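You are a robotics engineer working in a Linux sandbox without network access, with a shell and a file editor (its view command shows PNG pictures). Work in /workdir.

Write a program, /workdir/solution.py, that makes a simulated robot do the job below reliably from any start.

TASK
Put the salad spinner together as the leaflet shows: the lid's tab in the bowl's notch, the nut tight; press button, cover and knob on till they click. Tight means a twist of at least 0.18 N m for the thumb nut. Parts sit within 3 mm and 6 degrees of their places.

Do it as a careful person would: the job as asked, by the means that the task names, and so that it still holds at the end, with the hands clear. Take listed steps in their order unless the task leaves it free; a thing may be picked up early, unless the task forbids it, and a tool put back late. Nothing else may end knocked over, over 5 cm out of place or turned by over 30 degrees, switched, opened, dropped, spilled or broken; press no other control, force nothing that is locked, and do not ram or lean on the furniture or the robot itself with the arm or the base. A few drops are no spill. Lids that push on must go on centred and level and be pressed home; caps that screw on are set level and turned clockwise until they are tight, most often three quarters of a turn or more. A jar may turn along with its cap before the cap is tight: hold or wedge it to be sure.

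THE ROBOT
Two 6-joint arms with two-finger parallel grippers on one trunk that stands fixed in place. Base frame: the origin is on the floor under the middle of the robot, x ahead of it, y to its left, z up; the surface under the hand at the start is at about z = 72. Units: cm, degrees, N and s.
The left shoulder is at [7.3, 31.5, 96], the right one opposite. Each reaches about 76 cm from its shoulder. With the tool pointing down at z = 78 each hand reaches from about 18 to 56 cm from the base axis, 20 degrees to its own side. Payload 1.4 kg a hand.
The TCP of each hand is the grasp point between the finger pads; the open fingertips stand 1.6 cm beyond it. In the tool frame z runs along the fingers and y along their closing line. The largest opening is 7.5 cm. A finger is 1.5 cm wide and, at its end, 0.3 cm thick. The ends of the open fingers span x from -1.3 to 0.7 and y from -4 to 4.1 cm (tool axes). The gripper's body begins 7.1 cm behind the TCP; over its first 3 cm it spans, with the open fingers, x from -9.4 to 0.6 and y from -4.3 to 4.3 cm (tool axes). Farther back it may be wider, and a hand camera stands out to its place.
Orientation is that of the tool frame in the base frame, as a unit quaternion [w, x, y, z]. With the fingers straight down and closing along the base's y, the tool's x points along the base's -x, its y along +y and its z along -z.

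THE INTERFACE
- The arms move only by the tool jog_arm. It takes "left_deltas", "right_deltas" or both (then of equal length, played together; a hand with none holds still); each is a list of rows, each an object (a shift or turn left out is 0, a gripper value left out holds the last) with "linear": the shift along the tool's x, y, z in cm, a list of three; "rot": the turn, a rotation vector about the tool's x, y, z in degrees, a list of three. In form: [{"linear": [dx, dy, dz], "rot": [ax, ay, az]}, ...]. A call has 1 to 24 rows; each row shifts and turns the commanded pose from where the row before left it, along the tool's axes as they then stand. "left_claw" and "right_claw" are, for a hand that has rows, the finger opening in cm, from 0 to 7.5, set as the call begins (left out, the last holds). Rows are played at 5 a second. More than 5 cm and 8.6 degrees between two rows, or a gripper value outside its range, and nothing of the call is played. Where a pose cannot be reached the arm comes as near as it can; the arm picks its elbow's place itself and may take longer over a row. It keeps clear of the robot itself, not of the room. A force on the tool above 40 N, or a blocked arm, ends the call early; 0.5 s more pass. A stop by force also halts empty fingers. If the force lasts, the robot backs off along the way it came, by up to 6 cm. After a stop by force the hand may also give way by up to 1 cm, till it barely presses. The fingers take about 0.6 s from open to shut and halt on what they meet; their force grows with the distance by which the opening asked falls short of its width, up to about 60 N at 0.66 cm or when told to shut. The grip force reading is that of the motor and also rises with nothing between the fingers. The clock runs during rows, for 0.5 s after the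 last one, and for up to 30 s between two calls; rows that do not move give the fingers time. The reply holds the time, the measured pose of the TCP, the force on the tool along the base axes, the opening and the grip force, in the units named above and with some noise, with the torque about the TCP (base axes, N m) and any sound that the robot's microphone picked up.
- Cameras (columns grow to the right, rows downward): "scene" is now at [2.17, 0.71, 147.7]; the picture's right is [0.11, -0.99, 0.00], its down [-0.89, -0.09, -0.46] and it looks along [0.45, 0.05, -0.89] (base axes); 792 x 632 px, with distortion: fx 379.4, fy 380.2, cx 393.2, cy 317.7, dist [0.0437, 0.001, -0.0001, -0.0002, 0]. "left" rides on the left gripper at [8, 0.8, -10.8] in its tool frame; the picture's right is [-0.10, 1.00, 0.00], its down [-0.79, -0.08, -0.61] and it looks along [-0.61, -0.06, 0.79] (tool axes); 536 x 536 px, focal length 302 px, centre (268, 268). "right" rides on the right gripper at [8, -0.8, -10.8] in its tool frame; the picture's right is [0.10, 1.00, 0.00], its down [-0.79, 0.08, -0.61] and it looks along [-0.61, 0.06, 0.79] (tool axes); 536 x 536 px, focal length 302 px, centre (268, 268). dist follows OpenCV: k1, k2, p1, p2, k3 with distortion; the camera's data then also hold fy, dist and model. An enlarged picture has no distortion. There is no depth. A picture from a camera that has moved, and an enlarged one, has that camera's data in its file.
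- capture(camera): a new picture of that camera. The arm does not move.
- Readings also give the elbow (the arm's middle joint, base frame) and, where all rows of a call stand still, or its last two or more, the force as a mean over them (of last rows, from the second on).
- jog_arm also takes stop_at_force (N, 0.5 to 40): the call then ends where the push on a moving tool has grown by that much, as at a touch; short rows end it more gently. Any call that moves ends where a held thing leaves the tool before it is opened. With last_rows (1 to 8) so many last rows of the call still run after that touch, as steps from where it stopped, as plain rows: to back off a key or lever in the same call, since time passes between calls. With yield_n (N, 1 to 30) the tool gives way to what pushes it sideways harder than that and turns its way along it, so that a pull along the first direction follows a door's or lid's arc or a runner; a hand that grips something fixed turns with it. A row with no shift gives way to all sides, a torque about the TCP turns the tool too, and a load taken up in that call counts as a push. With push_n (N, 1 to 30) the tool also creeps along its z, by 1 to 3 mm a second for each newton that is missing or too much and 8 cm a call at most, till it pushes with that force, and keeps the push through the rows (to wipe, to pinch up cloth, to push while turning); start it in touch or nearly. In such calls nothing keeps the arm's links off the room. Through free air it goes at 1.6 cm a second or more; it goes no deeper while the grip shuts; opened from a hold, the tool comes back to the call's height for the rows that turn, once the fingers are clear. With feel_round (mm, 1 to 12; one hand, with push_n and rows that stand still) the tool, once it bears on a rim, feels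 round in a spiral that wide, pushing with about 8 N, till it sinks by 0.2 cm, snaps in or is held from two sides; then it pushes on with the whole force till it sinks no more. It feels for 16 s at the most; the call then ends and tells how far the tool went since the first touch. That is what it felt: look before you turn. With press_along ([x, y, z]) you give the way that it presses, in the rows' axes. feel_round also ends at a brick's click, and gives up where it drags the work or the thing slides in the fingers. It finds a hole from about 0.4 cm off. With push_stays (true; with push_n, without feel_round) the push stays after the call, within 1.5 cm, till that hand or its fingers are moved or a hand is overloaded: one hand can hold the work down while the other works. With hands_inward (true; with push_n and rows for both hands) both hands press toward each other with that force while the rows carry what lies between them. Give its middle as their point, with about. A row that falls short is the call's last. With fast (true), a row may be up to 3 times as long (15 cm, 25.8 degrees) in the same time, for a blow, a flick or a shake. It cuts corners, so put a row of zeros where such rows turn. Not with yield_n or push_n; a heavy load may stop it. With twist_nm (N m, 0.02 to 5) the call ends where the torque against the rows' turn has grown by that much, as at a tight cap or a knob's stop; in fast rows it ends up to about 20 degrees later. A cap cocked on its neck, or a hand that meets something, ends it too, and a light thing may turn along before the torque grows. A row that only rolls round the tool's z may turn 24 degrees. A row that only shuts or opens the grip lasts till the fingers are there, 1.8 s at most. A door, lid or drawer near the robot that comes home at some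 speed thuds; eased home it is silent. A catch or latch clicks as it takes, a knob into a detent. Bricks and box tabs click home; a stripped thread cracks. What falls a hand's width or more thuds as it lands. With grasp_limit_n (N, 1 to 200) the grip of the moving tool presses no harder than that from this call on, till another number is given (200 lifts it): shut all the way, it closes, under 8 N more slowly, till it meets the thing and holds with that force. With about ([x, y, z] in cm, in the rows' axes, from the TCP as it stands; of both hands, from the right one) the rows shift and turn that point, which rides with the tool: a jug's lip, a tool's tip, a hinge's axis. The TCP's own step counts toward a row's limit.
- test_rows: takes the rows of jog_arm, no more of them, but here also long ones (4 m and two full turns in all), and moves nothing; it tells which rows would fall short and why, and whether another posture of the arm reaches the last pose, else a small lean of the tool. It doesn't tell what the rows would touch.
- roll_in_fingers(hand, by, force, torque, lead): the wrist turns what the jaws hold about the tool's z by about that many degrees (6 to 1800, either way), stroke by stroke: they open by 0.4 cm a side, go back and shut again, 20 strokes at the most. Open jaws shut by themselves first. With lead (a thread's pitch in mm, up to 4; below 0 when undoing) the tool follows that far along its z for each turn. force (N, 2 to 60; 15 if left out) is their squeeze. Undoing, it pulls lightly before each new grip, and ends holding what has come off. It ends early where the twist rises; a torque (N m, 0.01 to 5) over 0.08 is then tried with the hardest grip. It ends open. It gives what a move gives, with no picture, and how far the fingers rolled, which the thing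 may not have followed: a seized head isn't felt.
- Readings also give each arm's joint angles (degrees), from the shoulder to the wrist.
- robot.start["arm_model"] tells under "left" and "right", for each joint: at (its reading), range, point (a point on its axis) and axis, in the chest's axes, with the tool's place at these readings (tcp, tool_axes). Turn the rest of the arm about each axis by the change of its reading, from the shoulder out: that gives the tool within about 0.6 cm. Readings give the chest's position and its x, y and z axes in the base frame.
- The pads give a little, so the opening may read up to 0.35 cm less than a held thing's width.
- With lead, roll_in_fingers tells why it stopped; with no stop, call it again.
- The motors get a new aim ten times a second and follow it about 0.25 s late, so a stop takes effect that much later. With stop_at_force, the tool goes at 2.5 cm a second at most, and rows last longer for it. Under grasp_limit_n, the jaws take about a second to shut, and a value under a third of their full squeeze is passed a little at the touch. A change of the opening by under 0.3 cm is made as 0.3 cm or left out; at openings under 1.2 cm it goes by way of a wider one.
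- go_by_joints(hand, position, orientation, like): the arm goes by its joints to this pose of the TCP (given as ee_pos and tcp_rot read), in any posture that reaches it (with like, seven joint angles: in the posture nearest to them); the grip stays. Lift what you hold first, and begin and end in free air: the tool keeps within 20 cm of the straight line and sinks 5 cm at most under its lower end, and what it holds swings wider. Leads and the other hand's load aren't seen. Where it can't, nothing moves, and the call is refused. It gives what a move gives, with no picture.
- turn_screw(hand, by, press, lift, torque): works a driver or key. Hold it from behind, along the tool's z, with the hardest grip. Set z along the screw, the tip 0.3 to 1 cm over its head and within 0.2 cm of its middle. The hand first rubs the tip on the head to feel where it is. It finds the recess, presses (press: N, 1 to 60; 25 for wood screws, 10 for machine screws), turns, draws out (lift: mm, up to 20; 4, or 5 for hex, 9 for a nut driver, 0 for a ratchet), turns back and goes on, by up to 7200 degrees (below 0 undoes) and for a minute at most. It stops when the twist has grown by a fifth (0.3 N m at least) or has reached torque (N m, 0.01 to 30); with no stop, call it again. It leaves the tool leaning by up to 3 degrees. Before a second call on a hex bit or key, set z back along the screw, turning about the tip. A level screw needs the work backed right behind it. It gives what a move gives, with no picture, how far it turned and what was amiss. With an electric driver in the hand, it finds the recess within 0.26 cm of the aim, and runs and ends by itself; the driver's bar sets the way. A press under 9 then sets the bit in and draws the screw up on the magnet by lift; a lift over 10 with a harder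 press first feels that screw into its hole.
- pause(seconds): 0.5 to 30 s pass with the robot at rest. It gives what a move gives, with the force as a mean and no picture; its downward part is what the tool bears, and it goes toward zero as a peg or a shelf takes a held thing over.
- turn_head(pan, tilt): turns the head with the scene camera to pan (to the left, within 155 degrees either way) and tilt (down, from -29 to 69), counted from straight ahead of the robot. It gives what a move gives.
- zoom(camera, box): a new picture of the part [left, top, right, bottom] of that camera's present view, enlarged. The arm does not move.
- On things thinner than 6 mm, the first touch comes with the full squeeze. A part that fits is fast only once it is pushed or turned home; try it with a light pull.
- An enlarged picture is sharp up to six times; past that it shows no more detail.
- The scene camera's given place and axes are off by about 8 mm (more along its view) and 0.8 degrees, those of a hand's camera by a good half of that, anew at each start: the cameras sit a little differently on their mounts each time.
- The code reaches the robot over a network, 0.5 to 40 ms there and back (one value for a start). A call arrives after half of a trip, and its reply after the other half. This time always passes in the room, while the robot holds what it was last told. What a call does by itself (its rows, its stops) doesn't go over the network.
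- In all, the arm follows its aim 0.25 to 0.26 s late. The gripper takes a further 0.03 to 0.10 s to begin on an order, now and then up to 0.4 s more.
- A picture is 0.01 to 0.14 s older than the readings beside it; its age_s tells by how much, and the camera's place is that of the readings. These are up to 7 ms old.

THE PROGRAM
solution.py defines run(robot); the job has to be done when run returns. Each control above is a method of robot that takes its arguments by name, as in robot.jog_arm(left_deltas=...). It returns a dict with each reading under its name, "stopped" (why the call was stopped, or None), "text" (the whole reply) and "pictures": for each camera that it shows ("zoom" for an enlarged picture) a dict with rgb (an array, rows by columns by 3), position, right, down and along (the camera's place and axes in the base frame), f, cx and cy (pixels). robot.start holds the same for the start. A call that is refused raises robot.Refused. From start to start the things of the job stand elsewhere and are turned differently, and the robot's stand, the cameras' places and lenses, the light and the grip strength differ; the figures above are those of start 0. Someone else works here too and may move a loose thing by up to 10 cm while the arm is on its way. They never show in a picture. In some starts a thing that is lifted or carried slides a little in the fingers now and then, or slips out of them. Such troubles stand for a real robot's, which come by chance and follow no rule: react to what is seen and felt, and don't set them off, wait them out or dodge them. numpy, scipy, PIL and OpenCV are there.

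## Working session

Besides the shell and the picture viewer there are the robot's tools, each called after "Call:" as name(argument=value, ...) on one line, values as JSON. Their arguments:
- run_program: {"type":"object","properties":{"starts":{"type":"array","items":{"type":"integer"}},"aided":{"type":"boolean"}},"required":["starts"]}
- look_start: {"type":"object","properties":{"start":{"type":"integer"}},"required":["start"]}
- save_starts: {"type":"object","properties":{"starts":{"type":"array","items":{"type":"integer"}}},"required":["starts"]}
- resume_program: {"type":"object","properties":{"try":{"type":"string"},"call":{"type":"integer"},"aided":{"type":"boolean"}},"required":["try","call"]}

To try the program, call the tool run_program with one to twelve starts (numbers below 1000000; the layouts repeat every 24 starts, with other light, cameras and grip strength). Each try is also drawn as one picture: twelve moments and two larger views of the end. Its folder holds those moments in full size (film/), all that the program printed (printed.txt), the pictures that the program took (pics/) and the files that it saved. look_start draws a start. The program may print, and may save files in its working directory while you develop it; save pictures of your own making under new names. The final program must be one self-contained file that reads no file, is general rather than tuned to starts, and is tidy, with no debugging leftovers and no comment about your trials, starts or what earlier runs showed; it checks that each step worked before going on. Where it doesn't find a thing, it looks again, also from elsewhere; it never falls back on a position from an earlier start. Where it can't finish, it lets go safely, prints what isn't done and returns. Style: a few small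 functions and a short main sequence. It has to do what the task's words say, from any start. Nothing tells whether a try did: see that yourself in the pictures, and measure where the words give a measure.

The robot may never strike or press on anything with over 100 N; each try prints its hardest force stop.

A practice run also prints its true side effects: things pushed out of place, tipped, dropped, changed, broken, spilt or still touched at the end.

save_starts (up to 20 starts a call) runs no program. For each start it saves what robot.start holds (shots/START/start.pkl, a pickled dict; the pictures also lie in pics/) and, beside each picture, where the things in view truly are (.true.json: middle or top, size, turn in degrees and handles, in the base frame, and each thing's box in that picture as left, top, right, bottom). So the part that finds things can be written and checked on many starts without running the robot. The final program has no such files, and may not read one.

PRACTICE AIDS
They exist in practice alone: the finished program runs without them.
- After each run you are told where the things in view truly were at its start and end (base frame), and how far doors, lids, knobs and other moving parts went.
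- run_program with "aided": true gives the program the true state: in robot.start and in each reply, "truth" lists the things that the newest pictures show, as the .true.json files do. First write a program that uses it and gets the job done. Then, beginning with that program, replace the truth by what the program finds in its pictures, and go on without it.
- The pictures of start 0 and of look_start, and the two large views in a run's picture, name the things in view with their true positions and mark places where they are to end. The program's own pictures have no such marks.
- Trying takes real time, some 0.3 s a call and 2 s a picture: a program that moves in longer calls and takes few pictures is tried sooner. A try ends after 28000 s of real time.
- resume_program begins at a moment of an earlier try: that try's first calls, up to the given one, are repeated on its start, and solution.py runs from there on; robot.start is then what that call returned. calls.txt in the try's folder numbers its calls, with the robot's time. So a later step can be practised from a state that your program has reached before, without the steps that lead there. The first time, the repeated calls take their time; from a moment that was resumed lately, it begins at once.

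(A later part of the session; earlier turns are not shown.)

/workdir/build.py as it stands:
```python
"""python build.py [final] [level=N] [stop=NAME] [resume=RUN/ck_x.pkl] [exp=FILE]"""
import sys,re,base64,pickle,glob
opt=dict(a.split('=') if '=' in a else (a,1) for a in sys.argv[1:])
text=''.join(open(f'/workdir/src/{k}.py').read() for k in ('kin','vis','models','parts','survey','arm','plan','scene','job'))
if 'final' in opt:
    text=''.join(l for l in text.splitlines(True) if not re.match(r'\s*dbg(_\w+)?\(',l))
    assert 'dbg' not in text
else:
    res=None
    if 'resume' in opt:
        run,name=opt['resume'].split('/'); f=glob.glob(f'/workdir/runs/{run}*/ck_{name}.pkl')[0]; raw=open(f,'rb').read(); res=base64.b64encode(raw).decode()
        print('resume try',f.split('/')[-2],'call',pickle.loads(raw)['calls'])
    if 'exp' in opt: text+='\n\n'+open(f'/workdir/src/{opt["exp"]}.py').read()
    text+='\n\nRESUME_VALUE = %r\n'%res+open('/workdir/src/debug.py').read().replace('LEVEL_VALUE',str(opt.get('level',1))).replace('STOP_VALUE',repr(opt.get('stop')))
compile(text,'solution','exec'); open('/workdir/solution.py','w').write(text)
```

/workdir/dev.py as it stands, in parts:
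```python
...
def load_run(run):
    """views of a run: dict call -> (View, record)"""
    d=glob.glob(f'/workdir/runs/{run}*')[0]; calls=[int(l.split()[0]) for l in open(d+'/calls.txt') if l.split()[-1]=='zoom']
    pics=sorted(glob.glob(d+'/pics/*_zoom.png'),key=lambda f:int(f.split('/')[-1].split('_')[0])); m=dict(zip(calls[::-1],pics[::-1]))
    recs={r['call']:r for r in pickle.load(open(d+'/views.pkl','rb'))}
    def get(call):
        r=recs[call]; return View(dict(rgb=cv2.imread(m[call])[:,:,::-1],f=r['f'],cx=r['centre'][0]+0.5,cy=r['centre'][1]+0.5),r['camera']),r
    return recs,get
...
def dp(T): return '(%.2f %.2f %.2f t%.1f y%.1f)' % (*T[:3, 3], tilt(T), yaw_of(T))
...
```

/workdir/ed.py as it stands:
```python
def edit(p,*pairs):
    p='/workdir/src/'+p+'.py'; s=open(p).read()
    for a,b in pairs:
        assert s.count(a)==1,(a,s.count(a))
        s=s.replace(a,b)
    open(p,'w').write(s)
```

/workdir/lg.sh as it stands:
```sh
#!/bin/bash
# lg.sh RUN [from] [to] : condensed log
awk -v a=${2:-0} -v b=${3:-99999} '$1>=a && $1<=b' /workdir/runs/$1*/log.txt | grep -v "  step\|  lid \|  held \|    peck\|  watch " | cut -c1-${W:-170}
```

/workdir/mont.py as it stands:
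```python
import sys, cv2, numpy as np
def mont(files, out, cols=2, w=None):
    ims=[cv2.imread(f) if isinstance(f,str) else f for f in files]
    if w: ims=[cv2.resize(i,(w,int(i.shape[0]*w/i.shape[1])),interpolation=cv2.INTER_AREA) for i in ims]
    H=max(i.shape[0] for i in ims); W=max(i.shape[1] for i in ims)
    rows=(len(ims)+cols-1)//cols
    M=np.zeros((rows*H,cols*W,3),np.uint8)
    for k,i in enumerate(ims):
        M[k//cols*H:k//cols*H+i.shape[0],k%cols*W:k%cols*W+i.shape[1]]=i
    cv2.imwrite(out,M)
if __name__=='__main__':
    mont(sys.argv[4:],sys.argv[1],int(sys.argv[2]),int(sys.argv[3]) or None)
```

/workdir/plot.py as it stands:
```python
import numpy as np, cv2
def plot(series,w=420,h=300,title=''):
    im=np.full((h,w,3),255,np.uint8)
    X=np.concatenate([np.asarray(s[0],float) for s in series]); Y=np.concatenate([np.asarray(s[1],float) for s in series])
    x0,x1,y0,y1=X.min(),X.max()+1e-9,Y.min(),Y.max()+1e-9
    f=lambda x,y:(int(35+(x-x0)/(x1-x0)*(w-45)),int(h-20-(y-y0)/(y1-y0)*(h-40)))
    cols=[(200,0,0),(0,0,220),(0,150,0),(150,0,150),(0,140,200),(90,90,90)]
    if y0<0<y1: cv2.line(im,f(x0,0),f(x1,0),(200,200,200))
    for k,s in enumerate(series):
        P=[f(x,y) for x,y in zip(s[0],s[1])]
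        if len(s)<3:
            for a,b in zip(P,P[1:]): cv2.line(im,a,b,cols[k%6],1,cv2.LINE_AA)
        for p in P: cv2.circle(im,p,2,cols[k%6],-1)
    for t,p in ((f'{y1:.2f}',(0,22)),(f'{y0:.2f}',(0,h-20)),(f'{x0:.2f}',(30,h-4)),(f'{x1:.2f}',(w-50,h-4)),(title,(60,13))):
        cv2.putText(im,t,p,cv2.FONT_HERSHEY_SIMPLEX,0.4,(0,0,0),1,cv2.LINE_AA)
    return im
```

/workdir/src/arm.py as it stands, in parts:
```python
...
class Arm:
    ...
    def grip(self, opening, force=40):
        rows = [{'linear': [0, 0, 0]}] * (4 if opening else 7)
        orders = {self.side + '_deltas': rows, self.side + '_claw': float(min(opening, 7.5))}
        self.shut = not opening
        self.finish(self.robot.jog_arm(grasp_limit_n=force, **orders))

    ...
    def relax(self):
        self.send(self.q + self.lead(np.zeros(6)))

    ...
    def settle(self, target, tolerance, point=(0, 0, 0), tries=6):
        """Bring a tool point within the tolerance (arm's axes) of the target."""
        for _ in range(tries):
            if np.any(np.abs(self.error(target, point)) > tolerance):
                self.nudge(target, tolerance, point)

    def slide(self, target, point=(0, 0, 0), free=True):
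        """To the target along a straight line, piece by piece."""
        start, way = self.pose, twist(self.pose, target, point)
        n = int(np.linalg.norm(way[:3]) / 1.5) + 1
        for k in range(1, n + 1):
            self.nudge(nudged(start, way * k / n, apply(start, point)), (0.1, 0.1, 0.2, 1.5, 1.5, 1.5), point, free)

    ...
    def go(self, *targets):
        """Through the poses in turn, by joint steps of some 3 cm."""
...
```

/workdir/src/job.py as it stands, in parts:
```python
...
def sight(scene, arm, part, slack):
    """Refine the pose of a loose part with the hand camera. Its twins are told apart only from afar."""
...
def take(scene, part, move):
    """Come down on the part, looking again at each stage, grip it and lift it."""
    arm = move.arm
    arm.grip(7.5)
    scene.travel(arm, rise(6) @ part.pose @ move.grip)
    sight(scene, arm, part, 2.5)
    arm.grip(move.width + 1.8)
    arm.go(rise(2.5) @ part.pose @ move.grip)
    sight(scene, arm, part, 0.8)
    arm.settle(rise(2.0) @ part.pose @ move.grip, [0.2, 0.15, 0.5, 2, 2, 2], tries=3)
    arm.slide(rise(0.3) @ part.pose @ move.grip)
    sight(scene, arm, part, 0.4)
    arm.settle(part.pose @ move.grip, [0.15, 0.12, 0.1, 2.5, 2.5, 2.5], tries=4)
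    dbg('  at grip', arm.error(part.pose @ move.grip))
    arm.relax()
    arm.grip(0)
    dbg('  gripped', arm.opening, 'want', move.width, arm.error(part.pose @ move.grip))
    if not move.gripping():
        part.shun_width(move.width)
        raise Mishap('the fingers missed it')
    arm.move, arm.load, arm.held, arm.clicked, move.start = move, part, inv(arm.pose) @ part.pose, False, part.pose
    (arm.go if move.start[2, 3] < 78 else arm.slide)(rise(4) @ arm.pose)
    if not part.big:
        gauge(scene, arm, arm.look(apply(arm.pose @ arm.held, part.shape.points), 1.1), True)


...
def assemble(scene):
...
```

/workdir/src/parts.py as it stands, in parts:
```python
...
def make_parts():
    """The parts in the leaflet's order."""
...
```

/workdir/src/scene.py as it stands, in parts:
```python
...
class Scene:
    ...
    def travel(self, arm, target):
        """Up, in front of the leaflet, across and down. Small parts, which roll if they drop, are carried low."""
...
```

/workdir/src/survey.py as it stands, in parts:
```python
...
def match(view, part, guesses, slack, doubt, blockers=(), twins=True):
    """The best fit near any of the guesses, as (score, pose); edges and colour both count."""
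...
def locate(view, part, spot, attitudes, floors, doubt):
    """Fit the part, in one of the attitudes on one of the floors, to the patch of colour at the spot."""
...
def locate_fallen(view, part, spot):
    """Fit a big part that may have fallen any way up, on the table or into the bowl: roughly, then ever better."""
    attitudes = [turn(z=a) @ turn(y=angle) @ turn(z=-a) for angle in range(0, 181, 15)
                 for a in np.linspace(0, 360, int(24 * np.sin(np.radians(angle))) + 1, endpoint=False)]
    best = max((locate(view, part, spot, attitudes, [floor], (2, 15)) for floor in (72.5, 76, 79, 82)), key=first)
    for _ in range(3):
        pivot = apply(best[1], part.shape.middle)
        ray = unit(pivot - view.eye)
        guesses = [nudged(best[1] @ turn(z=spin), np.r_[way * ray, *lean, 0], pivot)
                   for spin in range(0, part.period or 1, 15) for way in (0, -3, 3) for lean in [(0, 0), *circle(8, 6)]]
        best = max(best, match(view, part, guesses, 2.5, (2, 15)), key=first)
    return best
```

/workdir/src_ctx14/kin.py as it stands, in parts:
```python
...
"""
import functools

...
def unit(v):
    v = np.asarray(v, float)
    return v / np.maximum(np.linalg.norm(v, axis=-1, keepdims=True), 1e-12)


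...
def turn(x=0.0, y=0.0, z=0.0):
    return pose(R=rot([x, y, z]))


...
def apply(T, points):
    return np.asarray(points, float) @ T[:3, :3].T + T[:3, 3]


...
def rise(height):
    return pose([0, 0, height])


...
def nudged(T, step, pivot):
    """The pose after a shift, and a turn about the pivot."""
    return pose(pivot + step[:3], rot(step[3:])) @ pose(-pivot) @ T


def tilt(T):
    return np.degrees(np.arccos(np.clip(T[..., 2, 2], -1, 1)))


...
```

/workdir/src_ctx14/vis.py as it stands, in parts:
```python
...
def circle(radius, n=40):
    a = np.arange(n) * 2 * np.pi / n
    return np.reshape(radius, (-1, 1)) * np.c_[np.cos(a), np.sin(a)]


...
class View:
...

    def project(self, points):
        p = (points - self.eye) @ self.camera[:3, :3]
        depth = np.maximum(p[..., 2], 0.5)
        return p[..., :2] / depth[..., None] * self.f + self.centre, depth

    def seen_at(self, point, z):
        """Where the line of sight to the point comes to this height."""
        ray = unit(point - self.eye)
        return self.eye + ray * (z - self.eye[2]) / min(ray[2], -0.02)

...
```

View /workdir/v/a.png

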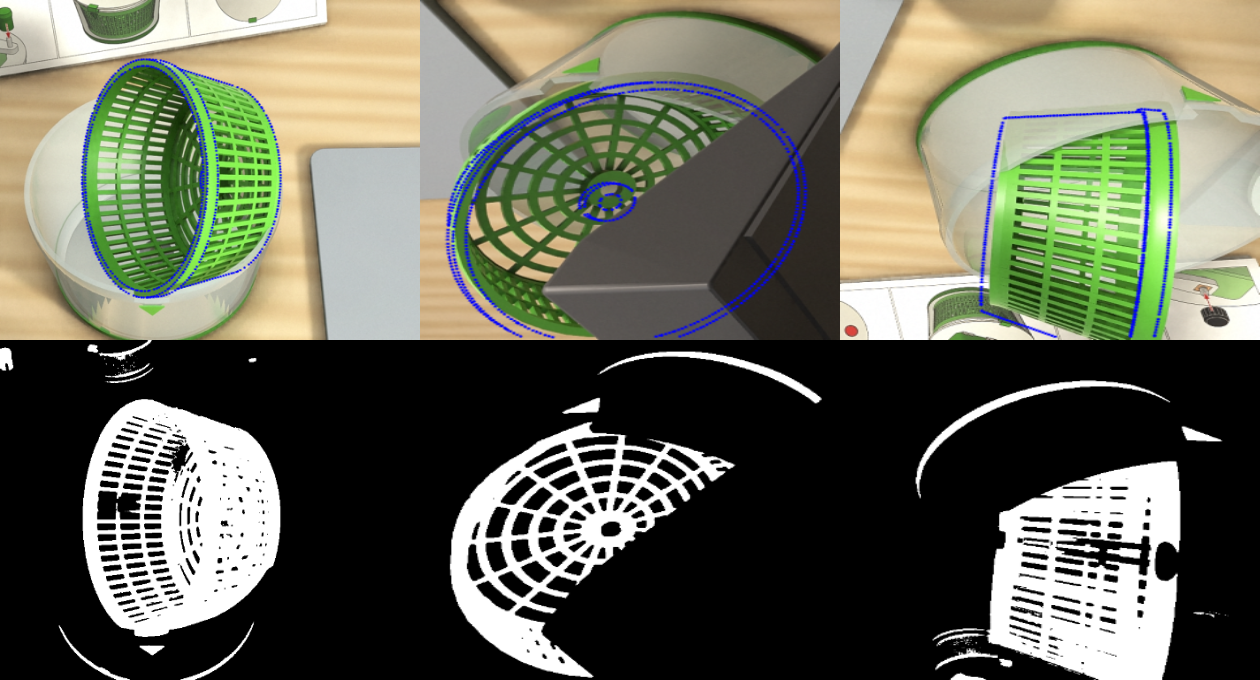

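```bash
cd /workdir && cat > an75.py <<'E'
from dev import *
import copy
parts=make_parts(); part=parts['basket']
def locate_fallen(view, part, spot, K=15):
    attitudes = [turn(z=a) @ turn(y=angle) @ turn(z=-a) for angle in range(15, 106, 15)
                 for a in np.linspace(0, 360, int(24 * np.sin(np.radians(angle))) + 1, endpoint=False)]
    plain = copy.copy(view)
    plain.smooth = cv2.GaussianBlur(cv2.medianBlur(view.rgb, K).astype(np.float32), (0, 0), 0.8)
    rough = [locate(plain, part, spot, attitudes, [floor], (2, 15)) for floor in (72.5, 76, 79, 82)]
    print('    ',['%.2f %s'%(s,dp(T)) for s,T in rough])
    best = max((match(view, part, [T], 1.5, (2,15)) for s,T in rough), key=first)
    print('    %.2f'%best[0])
    for _ in range(2):
        pivot = apply(best[1], part.shape.middle)
        ray = unit(pivot - view.eye)
        guesses = [nudged(best[1] @ turn(z=spin), np.r_[way * ray, *lean, 0], pivot)
                   for spin in range(0, part.period or 1, 15) for way in (0, -3, 3) for lean in [(0, 0), *circle(8, 6)]]
        best = max(best, match(view, part, guesses, 2.5, (2, 15)), key=first)
    return best
recs,get=load_run('070_start184')
for K in (15,25):
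  for c,spot in ((100,[60.3,-1.5,76]),(102,[60.3,-1.5,76]),(102,[58,-1.5,76]),(102,[62,1,76]),(102,[61,-3.5,76])):
    view,r=get(c); t=time.time(); s,T=locate_fallen(view,part,np.array(spot),K); print(K,c,'%.2f'%s,dp(T),apply(T,part.shape.middle),'%.1f s'%(time.time()-t))
E
timeout 570 python an75.py
```

```text
     ['0.60 (56.52 -2.23 79.65 t63.2 y-6.7)', '0.60 (56.52 -2.23 79.65 t63.2 y4.0)', '0.21 (55.10 3.30 85.21 t63.0 y2.8)', '0.22 (49.80 1.93 82.28 t8.2 y1.7)']
    0.80
15 100 0.80 (56.49 -2.23 79.68 t63.1 y4.4) [55.2   0.8  81.35] 9.1 s
     ['0.60 (56.52 -2.23 79.64 t63.2 y-5.9)', '0.61 (56.50 -2.23 79.67 t63.2 y-0.2)', '0.21 (52.51 2.24 80.07 t15.0 y-0.8)', '0.24 (51.12 2.35 82.26 t16.2 y1.6)']
    0.80
15 102 0.80 (56.49 -2.23 79.68 t63.2 y-1.3) [55.2   0.8  81.35] 10.2 s
     ['0.61 (56.51 -2.23 79.66 t63.2 y5.6)', '0.61 (56.51 -2.23 79.66 t63.2 y5.6)', '0.22 (52.57 2.28 80.04 t15.2 y0.9)', '0.23 (49.97 1.52 82.74 t12.4 y1.4)']
    0.79
15 102 0.79 (56.50 -2.23 79.67 t63.1 y9.4) [55.21  0.8  81.34] 10.6 s
     ['0.36 (58.85 -2.86 76.34 t64.9 y-9.7)', '0.60 (56.52 -2.23 79.65 t63.2 y0.0)', '0.61 (56.51 -2.23 79.66 t63.2 y5.8)', '0.25 (47.14 2.30 84.03 t3.3 y-0.8)']
    0.79
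15 102 0.79 (56.49 -2.23 79.68 t63.2 y-0.3) [55.2   0.8  81.35] 11.6 s
     ['0.60 (56.53 -2.23 79.63 t63.1 y9.2)', '0.61 (56.51 -2.23 79.65 t63.2 y5.6)', '0.36 (58.40 -1.84 77.24 t64.2 y-1.7)', '0.20 (49.59 0.52 86.00 t41.1 y3.7)']
    0.79
15 102 0.80 (56.50 -2.23 79.67 t63.1 y13.5) [55.21  0.8  81.34] 11.9 s
     ['0.26 (57.94 -2.93 77.84 t68.2 y8.2)', '0.54 (56.51 -2.23 79.64 t63.2 y4.6)', '0.17 (55.03 3.45 85.48 t63.4 y-0.4)', '0.20 (50.27 1.62 82.68 t13.3 y-0.2)']
    0.79
25 100 0.80 (56.49 -2.23 79.68 t63.1 y18.2) [55.2   0.8  81.35] 10.8 s
     ['0.54 (56.56 -2.23 79.59 t63.2 y-0.5)', '0.54 (56.54 -2.23 79.61 t63.2 y5.3)', '0.17 (55.07 3.45 85.53 t64.5 y0.6)', '0.20 (51.13 2.24 82.26 t16.3 y1.2)']
    0.79
25 102 0.79 (56.49 -2.23 79.68 t63.2 y-1.1) [55.2   0.8  81.35] 11.2 s
     ['0.54 (56.56 -2.23 79.59 t63.2 y3.5)', '0.54 (56.48 -2.24 79.68 t63.3 y6.3)', '0.23 (48.70 4.89 90.70 t108.1 y5.2)', '0.20 (49.35 1.23 83.04 t13.1 y0.6)']
    0.79
25 102 0.80 (56.49 -2.23 79.68 t63.1 y4.0) [55.2   0.8  81.35] 11.5 s
     ['0.54 (56.51 -2.23 79.64 t63.2 y-3.6)', '0.54 (56.54 -2.23 79.61 t63.2 y3.2)', '0.54 (56.55 -2.23 79.60 t63.2 y4.8)', '0.19 (50.37 1.60 82.77 t14.2 y-1.3)']
    0.80
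25 102 0.80 (56.49 -2.23 79.68 t63.1 y-1.2) [55.2   0.8  81.35] 12.7 s
     ['0.54 (56.52 -2.23 79.63 t63.2 y-11.9)', '0.54 (56.53 -2.23 79.62 t63.2 y5.5)', '0.53 (56.53 -2.23 79.62 t63.2 y-4.8)', '0.17 (47.42 -1.59 87.08 t59.6 y-2.5)']
    0.79
25 102 0.79 (56.49 -2.23 79.68 t63.1 y-5.5) [55.2   0.8  81.35] 9.7 s
```

```bash
cd /workdir && cp -r src src_ctx15 && head -20 src/kin.py && python - <<'E'
from ed import edit
edit('survey',('''    """Fit a big part that may have fallen any way up, on the table or into the bowl: roughly, then ever better."""
    attitudes = [turn(z=a) @ turn(y=angle) @ turn(z=-a) for angle in range(0, 181, 15)
                 for a in np.linspace(0, 360, int(24 * np.sin(np.radians(angle))) + 1, endpoint=False)]
    best = max((locate(view, part, spot, attitudes, [floor], (2, 15)) for floor in (72.5, 76, 79, 82)), key=first)
    for _ in range(3):
        pivot = apply(best[1], part.shape.middle)
        ray = unit(pivot - view.eye)
        guesses = [nudged(best[1] @ turn(z=spin), np.r_[way * ray, *lean, 0], pivot)
                   for spin in range(0, part.period or 1, 15) for way in (0, -3, 3) for lean in [(0, 0), *circle(8, 6)]]
        best = max(best, match(view, part, guesses, 2.5, (2, 15)), key=first)
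    return best
''','''    """Fit a big part that may have fallen on its side, on the table or into the bowl: roughly, then ever better."""
    attitudes = [turn(z=a) @ turn(y=angle) @ turn(z=-a) for angle in range(0, 106, 15)
                 for a in np.linspace(0, 360, int(24 * np.sin(np.radians(angle))) + 1, endpoint=False)]
    plain = view.without_detail()
    rough = [locate(plain, part, spot, attitudes, [floor], (2, 15))[1] for floor in (72.5, 76, 79, 82)]
    best = max((match(view, part, [T], 1.5, (2, 15)) for T in rough), key=first)
    for _ in range(2):
        pivot = apply(best[1], part.shape.middle)
        ray = unit(pivot - view.eye)
        guesses = [nudged(best[1] @ turn(z=spin), np.r_[way * ray, *lean, 0], pivot)
                   for spin in range(0, part.period or 1, 15) for way in (0, -3, 3) for lean in [(0, 0), *circle(8, 6)]]
        best = max(best, match(view, part, guesses, 2.5, (2, 15)), key=first)
    return best[0] * (tilt(best[1]) < 115), best[1]
'''))
edit('vis',('''    def project(self, points):
        p = (points - self.eye)''','''    def without_detail(self):
        plain = copy.copy(self)
        plain.smooth = cv2.GaussianBlur(cv2.medianBlur(self.rgb, 15).astype(np.float32), (0, 0), 0.8)
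        return plain

    def project(self, points):
        p = (points - self.eye)'''))
edit('kin',('import functools','import copy\nimport functools'))
edit('job',('''    """Come down on the part, looking again at each stage, grip it and lift it."""
    arm = move.arm
    arm.grip(7.5)
    scene.travel(arm, rise(6) @ part.pose @ move.grip)
    sight(scene, arm, part, 2.5)
    arm.grip(move.width + 1.8)
    arm.go(rise(2.5) @ part.pose @ move.grip)
    sight(scene, arm, part, 0.8)
    arm.settle(rise(2.0) @ part.pose @ move.grip, [0.2, 0.15, 0.5, 2, 2, 2], tries=3)
    arm.slide(rise(0.3) @ part.pose @ move.grip)
    sight(scene, arm, part, 0.4)
    arm.settle(part.pose @ move.grip, [0.15, 0.12, 0.1, 2.5, 2.5, 2.5], tries=4)
''','''    """Come down on the part, on a big one along its axis, looking again at each stage; grip it and lift it."""
    def above(height):
        return (part.pose @ rise(height) if part.big else rise(height) @ part.pose) @ move.grip

    arm = move.arm
    arm.grip(7.5)
    scene.travel(arm, above(6))
    sight(scene, arm, part, 2.5)
    arm.grip(move.width + 1.8)
    arm.go(above(2.5))
    sight(scene, arm, part, 0.8)
    arm.settle(above(2.0), [0.2, 0.15, 0.5, 2, 2, 2], tries=3)
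    arm.slide(above(0.3))
    sight(scene, arm, part, 0.4)
    arm.settle(above(0), [0.15, 0.12, 0.1, 2.5, 2.5, 2.5], tries=4)
'''))
E
cat > an72.py <<'E'
from dev import *
parts=make_parts(); part=parts['basket']
recs,get=load_run('064_start174'); part=parts['lid']
for c in (189,195,199,229):
    view,r=get(c); T0=r['items'][0][1]; spot=view.seen_at(T0[:3,3],73.8)+[1,-1,0]
    t=time.time(); s,T=locate_fallen(view,part,spot); print(c,r['name'],dp(T0),'%.2f'%s,dp(T),'%.1f s'%(time.time()-t))
view,r=get(228); s,T=locate_fallen(view,part,view.seen_at(r['items'][0][1][:3,3],73.8)); print('false lid on plate %.2f'%s,dp(T))
view,r=get(229); s,T=locate_fallen(view,parts['drive plate'],view.seen_at(r['items'][0][1][:3,3],73.8)); print('false plate on lid %.2f'%s,dp(T))
view,r=get(121); print(r['name']); 
for n in ('drive plate','lid'):
    s,T=locate_fallen(view,parts[n],view.seen_at(r['items'][0][1][:3,3]+[0,0,7],73.8)); print('false',n,'on bowl %.2f'%s,dp(T))
E
timeout 500 python an72.py
cat > src/exp_on.py <<'E'

def experiment(scene):
    for arm in scene.arms:
        arm.relax()
        arm.grip(7.5)
        arm.parked = True
    assemble(scene)
E
sed -n 86,98p runs/070_start184/calls.txt
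```

```text
"""Puts the salad spinner together in the leaflet's order.

Each part is found by fitting a model of its edges to the pictures. It is taken, measured in the fingers, steered onto
its seat by camera and then checked; a step that goes wrong is tried again. Units are cm, degrees, N and N m.
"""
import functools

import cv2
import numpy as np
from scipy.spatial.transform import Rotation

# ---------------------------------------------------------------- poses and joints

UP = np.array([0.0, 0.0, 1.0])
SIDE = {'left': 1.0, 'right': -1.0}
# The joints' limits; below STEADY the elbow is too straight to settle well.
LOW = np.array([-140.0, -85.0, -72.0, -175.0, -85.0, -115.0])
HIGH = np.array([140.0, 115.0, 82.0, -5.0, 85.0, 115.0])
STEADY = np.array([-140.0, -85.0, -50.0, -175.0, -85.0, -115.0])
FLIP = np.diag([-1.0, 1.0, -1.0])
189 watch lid: 0.66 (54.68 -1.33 87.02 t12.4 y-99.9) 0.54 (85.61 2.18 49.05 t109.2 y-23.9) 13.0 s
195 watch lid: 0.76 (54.76 -1.32 82.98 t4.2 y-89.8) 0.54 (54.24 -1.40 82.14 t107.4 y78.1) 9.9 s
199 watch lid: 0.78 (52.27 0.85 85.20 t2.4 y-93.3) 0.58 (51.60 0.90 84.41 t104.5 y-88.8) 8.7 s
229 refind lid: 0.88 (57.75 20.87 73.84 t0.1 y-88.7) 0.86 (57.72 20.86 73.89 t0.0 y-88.8) 10.8 s
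false lid on plate 0.00 (55.29 -1.03 75.12 t123.6 y99.4)
false plate on lid 0.79 (50.31 18.03 82.80 t103.6 y8.0)
track basket: 0.80
false drive plate on bowl 0.69 (50.82 -1.29 85.89 t104.1 y1.1)
false lid on bowl 0.42 (49.59 -2.44 82.84 t107.2 y-8.2)
86 106.0 s jog_arm
87 106.8 s go_by_joints
88 110.9 s jog_arm
89 112.8 s jog_arm
90 113.5 s go_by_joints
91 115.5 s jog_arm
92 116.3 s go_by_joints
93 117.0 s go_by_joints
94 122.4 s jog_arm
95 123.3 s jog_arm
96 124.1 s go_by_joints
97 124.1 s zoom
98 126.8 s zoom
```

```bash
cd /workdir && python - <<'E'
from ed import edit
edit('survey',('''    attitudes = [turn(z=a) @ turn(y=angle) @ turn(z=-a) for angle in range(0, 106, 15)
''','''    # A disc is not sought on edge: its plain underside would fit any round thing.
    steepest = 105 if part.name == 'basket' else 60
    attitudes = [turn(z=a) @ turn(y=angle) @ turn(z=-a) for angle in range(0, steepest + 1, 15)
'''),('(tilt(best[1]) < 115)','(tilt(best[1]) < steepest + 5)'))
E
timeout 500 python an72.py; python build.py resume=070_start184/survey exp=exp_on stop=drive_plate
```

```text
189 watch lid: 0.66 (54.68 -1.33 87.02 t12.4 y-99.9) 0.53 (55.80 -1.58 85.46 t14.4 y-102.0) 14.4 s
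195 watch lid: 0.76 (54.76 -1.32 82.98 t4.2 y-89.8) 0.65 (54.75 -1.32 82.98 t4.2 y-89.8) 14.0 s
199 watch lid: 0.78 (52.27 0.85 85.20 t2.4 y-93.3) 0.69 (52.26 0.85 85.22 t2.5 y-93.3) 14.5 s
229 refind lid: 0.88 (57.75 20.87 73.84 t0.1 y-88.7) 0.86 (57.72 20.86 73.89 t0.0 y-88.8) 12.8 s
false lid on plate 0.32 (55.81 -1.18 75.53 t14.9 y-2.3)
false plate on lid 0.32 (50.65 18.16 83.39 t0.1 y-66.2)
track basket: 0.80
false drive plate on bowl 0.39 (57.88 -1.43 76.46 t0.0 y34.9)
false lid on bowl 0.43 (58.45 -1.47 71.23 t27.3 y80.0)
resume try 070_start184 call 68
```

Call:
resume_program(try="070_start184", call=96)

```text
start 184: the program ran to its end; ended at 257 s after 113 calls; force stops 0; side effects: none; picture: runs/071_start184/film.png
truly, at the start (base frame, cm): spinner basket middle [59.4, -21.4, 76.5], turned 8.0 degrees; drive plate middle [53.6, -41.7, 75.2], turned 85.0 degrees; spinner lid middle [55.9, 28.7, 76.0], turned -89.0 degrees; bearing bush middle [39.8, 25.0, 73.5], turned -81.0 degrees; small gear middle [37.6, 31.2, 73.6], turned 8.0 degrees; large gear middle [38.4, 37.4, 74.6], turned 43.0 degrees; crank arm middle [39.4, -23.9, 74.1], turned -172.0 degrees; brake button middle [36.8, 47.0, 74.0], turned 89.0 degrees; gear cover middle [37.7, -9.0, 74.1], turned 6.0 degrees; thumb nut middle [38.0, -38.5, 73.5], turned 55.0 degrees; crank knob middle [53.1, 47.0, 74.0], turned 34.0 degrees; spinner bowl middle [55.0, 3.0, 76.9], turned -90.0 degrees; right drying board middle [51.4, -29.6, 72.4], turned -89.0 degrees; left drying board middle [51.5, 33.7, 72.4], turned -89.0 degrees
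truly, at the end (base frame, cm): spinner basket middle [55.0, 2.9, 76.6], turned 5.0 degrees; drive plate middle [55.0, 2.9, 82.1], turned 123.0 degrees; spinner lid middle [55.9, 28.7, 76.0], turned -89.0 degrees; bearing bush middle [39.8, 25.0, 73.5], turned -81.0 degrees; small gear middle [37.6, 31.2, 73.6], turned 8.0 degrees; large gear middle [38.4, 37.4, 74.6], turned 43.0 degrees; crank arm middle [39.4, -23.9, 74.1], turned -172.0 degrees; brake button middle [36.8, 47.0, 74.0], turned 89.0 degrees; gear cover middle [37.7, -9.0, 74.1], turned 6.0 degrees; thumb nut middle [38.0, -38.5, 73.5], turned 55.0 degrees; crank knob middle [53.1, 47.0, 74.0], turned 34.0 degrees; left drying board middle [51.5, 33.7, 72.4], turned -89.0 degrees
stopped early
real time 142 s, cpu 30 s, calls 181
```

```bash
cd /workdir && W=200 ./lg.sh 071 0 140 | head -40
```

```text
  73  130   track bowl 0.60 [ 0.   -0.03  0.   -0.2  -0.01  0.  ]
  73  130   mark (54.22 2.80 72.00 t0.0 y-89.9)
  74  130   refind basket 0.05 (57.11 -23.67 71.82 t3.1 y1.7)
  76  130   find basket [60.3 -1.5 76. ] 0.26 (59.72 0.43 70.17 t0.9 y0.3)
  78  130   find basket [60.3 -1.5 76. ] 0.80 (56.49 -2.23 79.68 t63.2 y-11.3)
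  78  130   plan basket right home cost 2.85 q [ 41.99  58.58 -34.27 -67.97 -34.5   50.9 ] [  24.36   49.18    3.42 -105.96    5.01    4.16] grip [ 6.7  -4.84  7.28]
  83  154   sight basket 0.79 (56.81 -2.20 80.01 t63.1 y-10.4) [ 0.32  0.04  0.33  0.13 -0.09  0.27]
  87  159   sight basket 0.71 (56.64 -2.38 80.07 t62.9 y-7.9) [-0.17 -0.19  0.06  0.13  0.1  -0.08]
  92  163   sight basket 0.78 (56.69 -2.29 80.10 t62.9 y-13.9) [ 0.04  0.09  0.03  0.01 -0.06  0.12]
  96  166   at grip [-0.13  0.08  0.04  1.23 -0.61  1.85]
  98  170   gripped 0.44 want 0.46 [-0.22 -0.54 -0.11  1.29 -0.65  1.2 ]
 101  172 == checkpoint held basket real 76 cpu 17
 109  182   align [-0.06 -0.05 -0.02 -0.18 -0.72  0.11]
 113  184   PECK basket 9.00 to [-0.39  0.04  8.11 -0.15 -3.21  0.23]
 118  188   align [-0.19 -0.08 -0.12 -0.23 -0.32 -0.69]
 121  189   PECK basket 1.90 to [-0.48 -0.08  1.28 -0.3   0.02 -0.73]
 126  193   down [ 0.14 -0.02  1.1  -0.33 -1.26 -0.49]
 126  193 == checkpoint down basket real 98 cpu 20
 132  197   DROP 0.76 [ 0.06 -0.11 -0.02] 0.03
 136  206   INSPECT basket 0.77 (54.28 2.68 72.89 t0.0 y-31.6) [0.13 0.02 0.05] yaw 0.35
 136  206 == checkpoint basket real 106 cpu 22
 137  206   track basket 0.75 [ 0.05 -0.1  -0.    0.15 -0.03 -0.  ]
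 137  206   mark (54.27 2.70 72.00 t0.0 y-88.3)
 138  206   refind drive plate 0.79 (53.06 -41.81 73.84 t0.0 y-4.9)
 138  206   plan drive plate right home cost 0.05 q [-15.15  43.54  12.28 -88.9    6.33   9.14] [ 33.46  56.92 -30.85 -59.51  -0.55  -0.72] grip [-0.66  0.    2.29]
```

View /workdir/runs/071_start184/film.png

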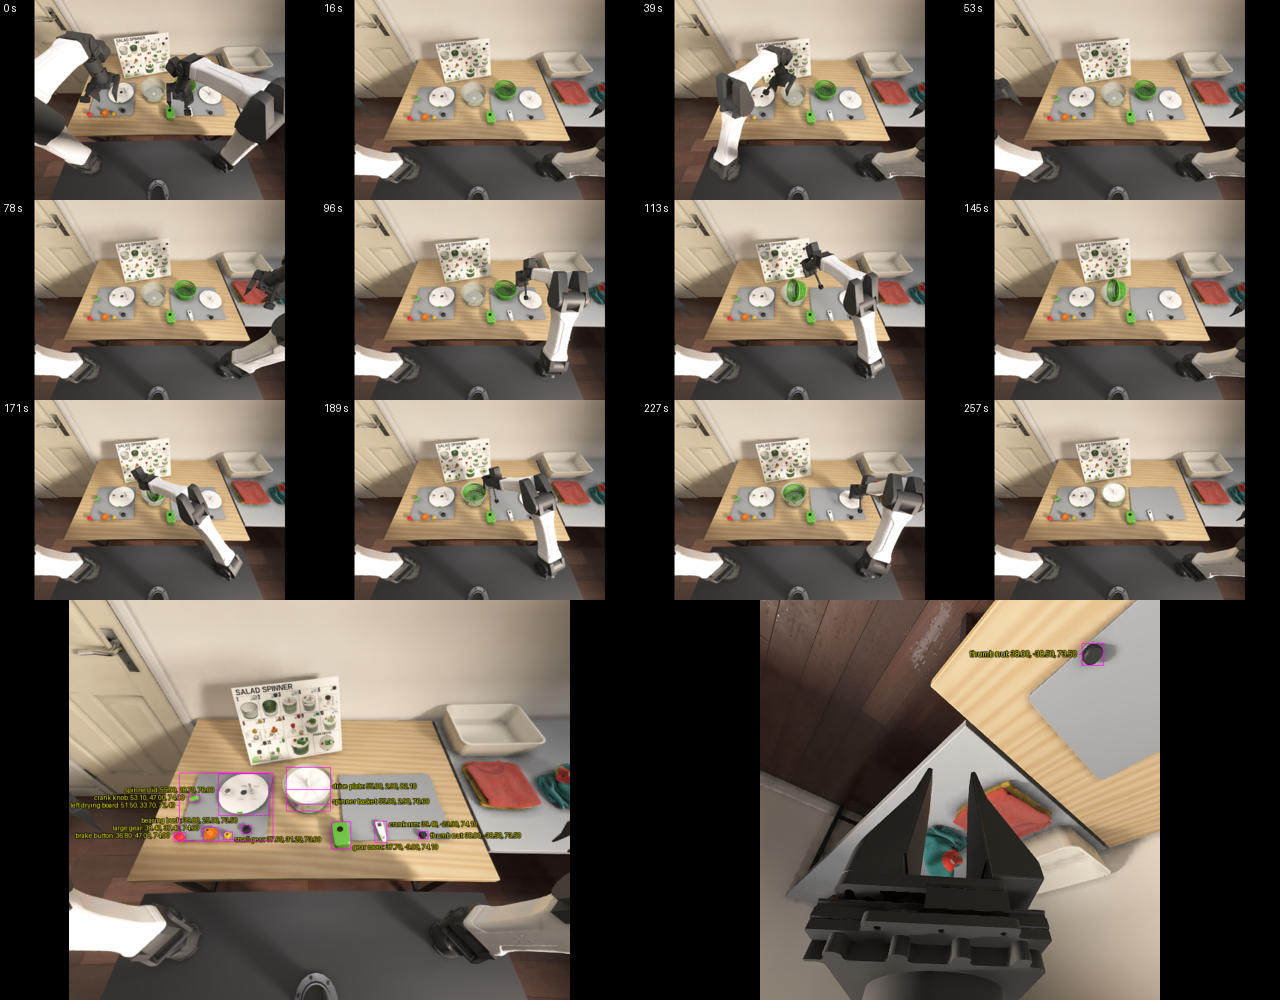

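```bash
cd /workdir && python build.py
```

```text
(no output)
```

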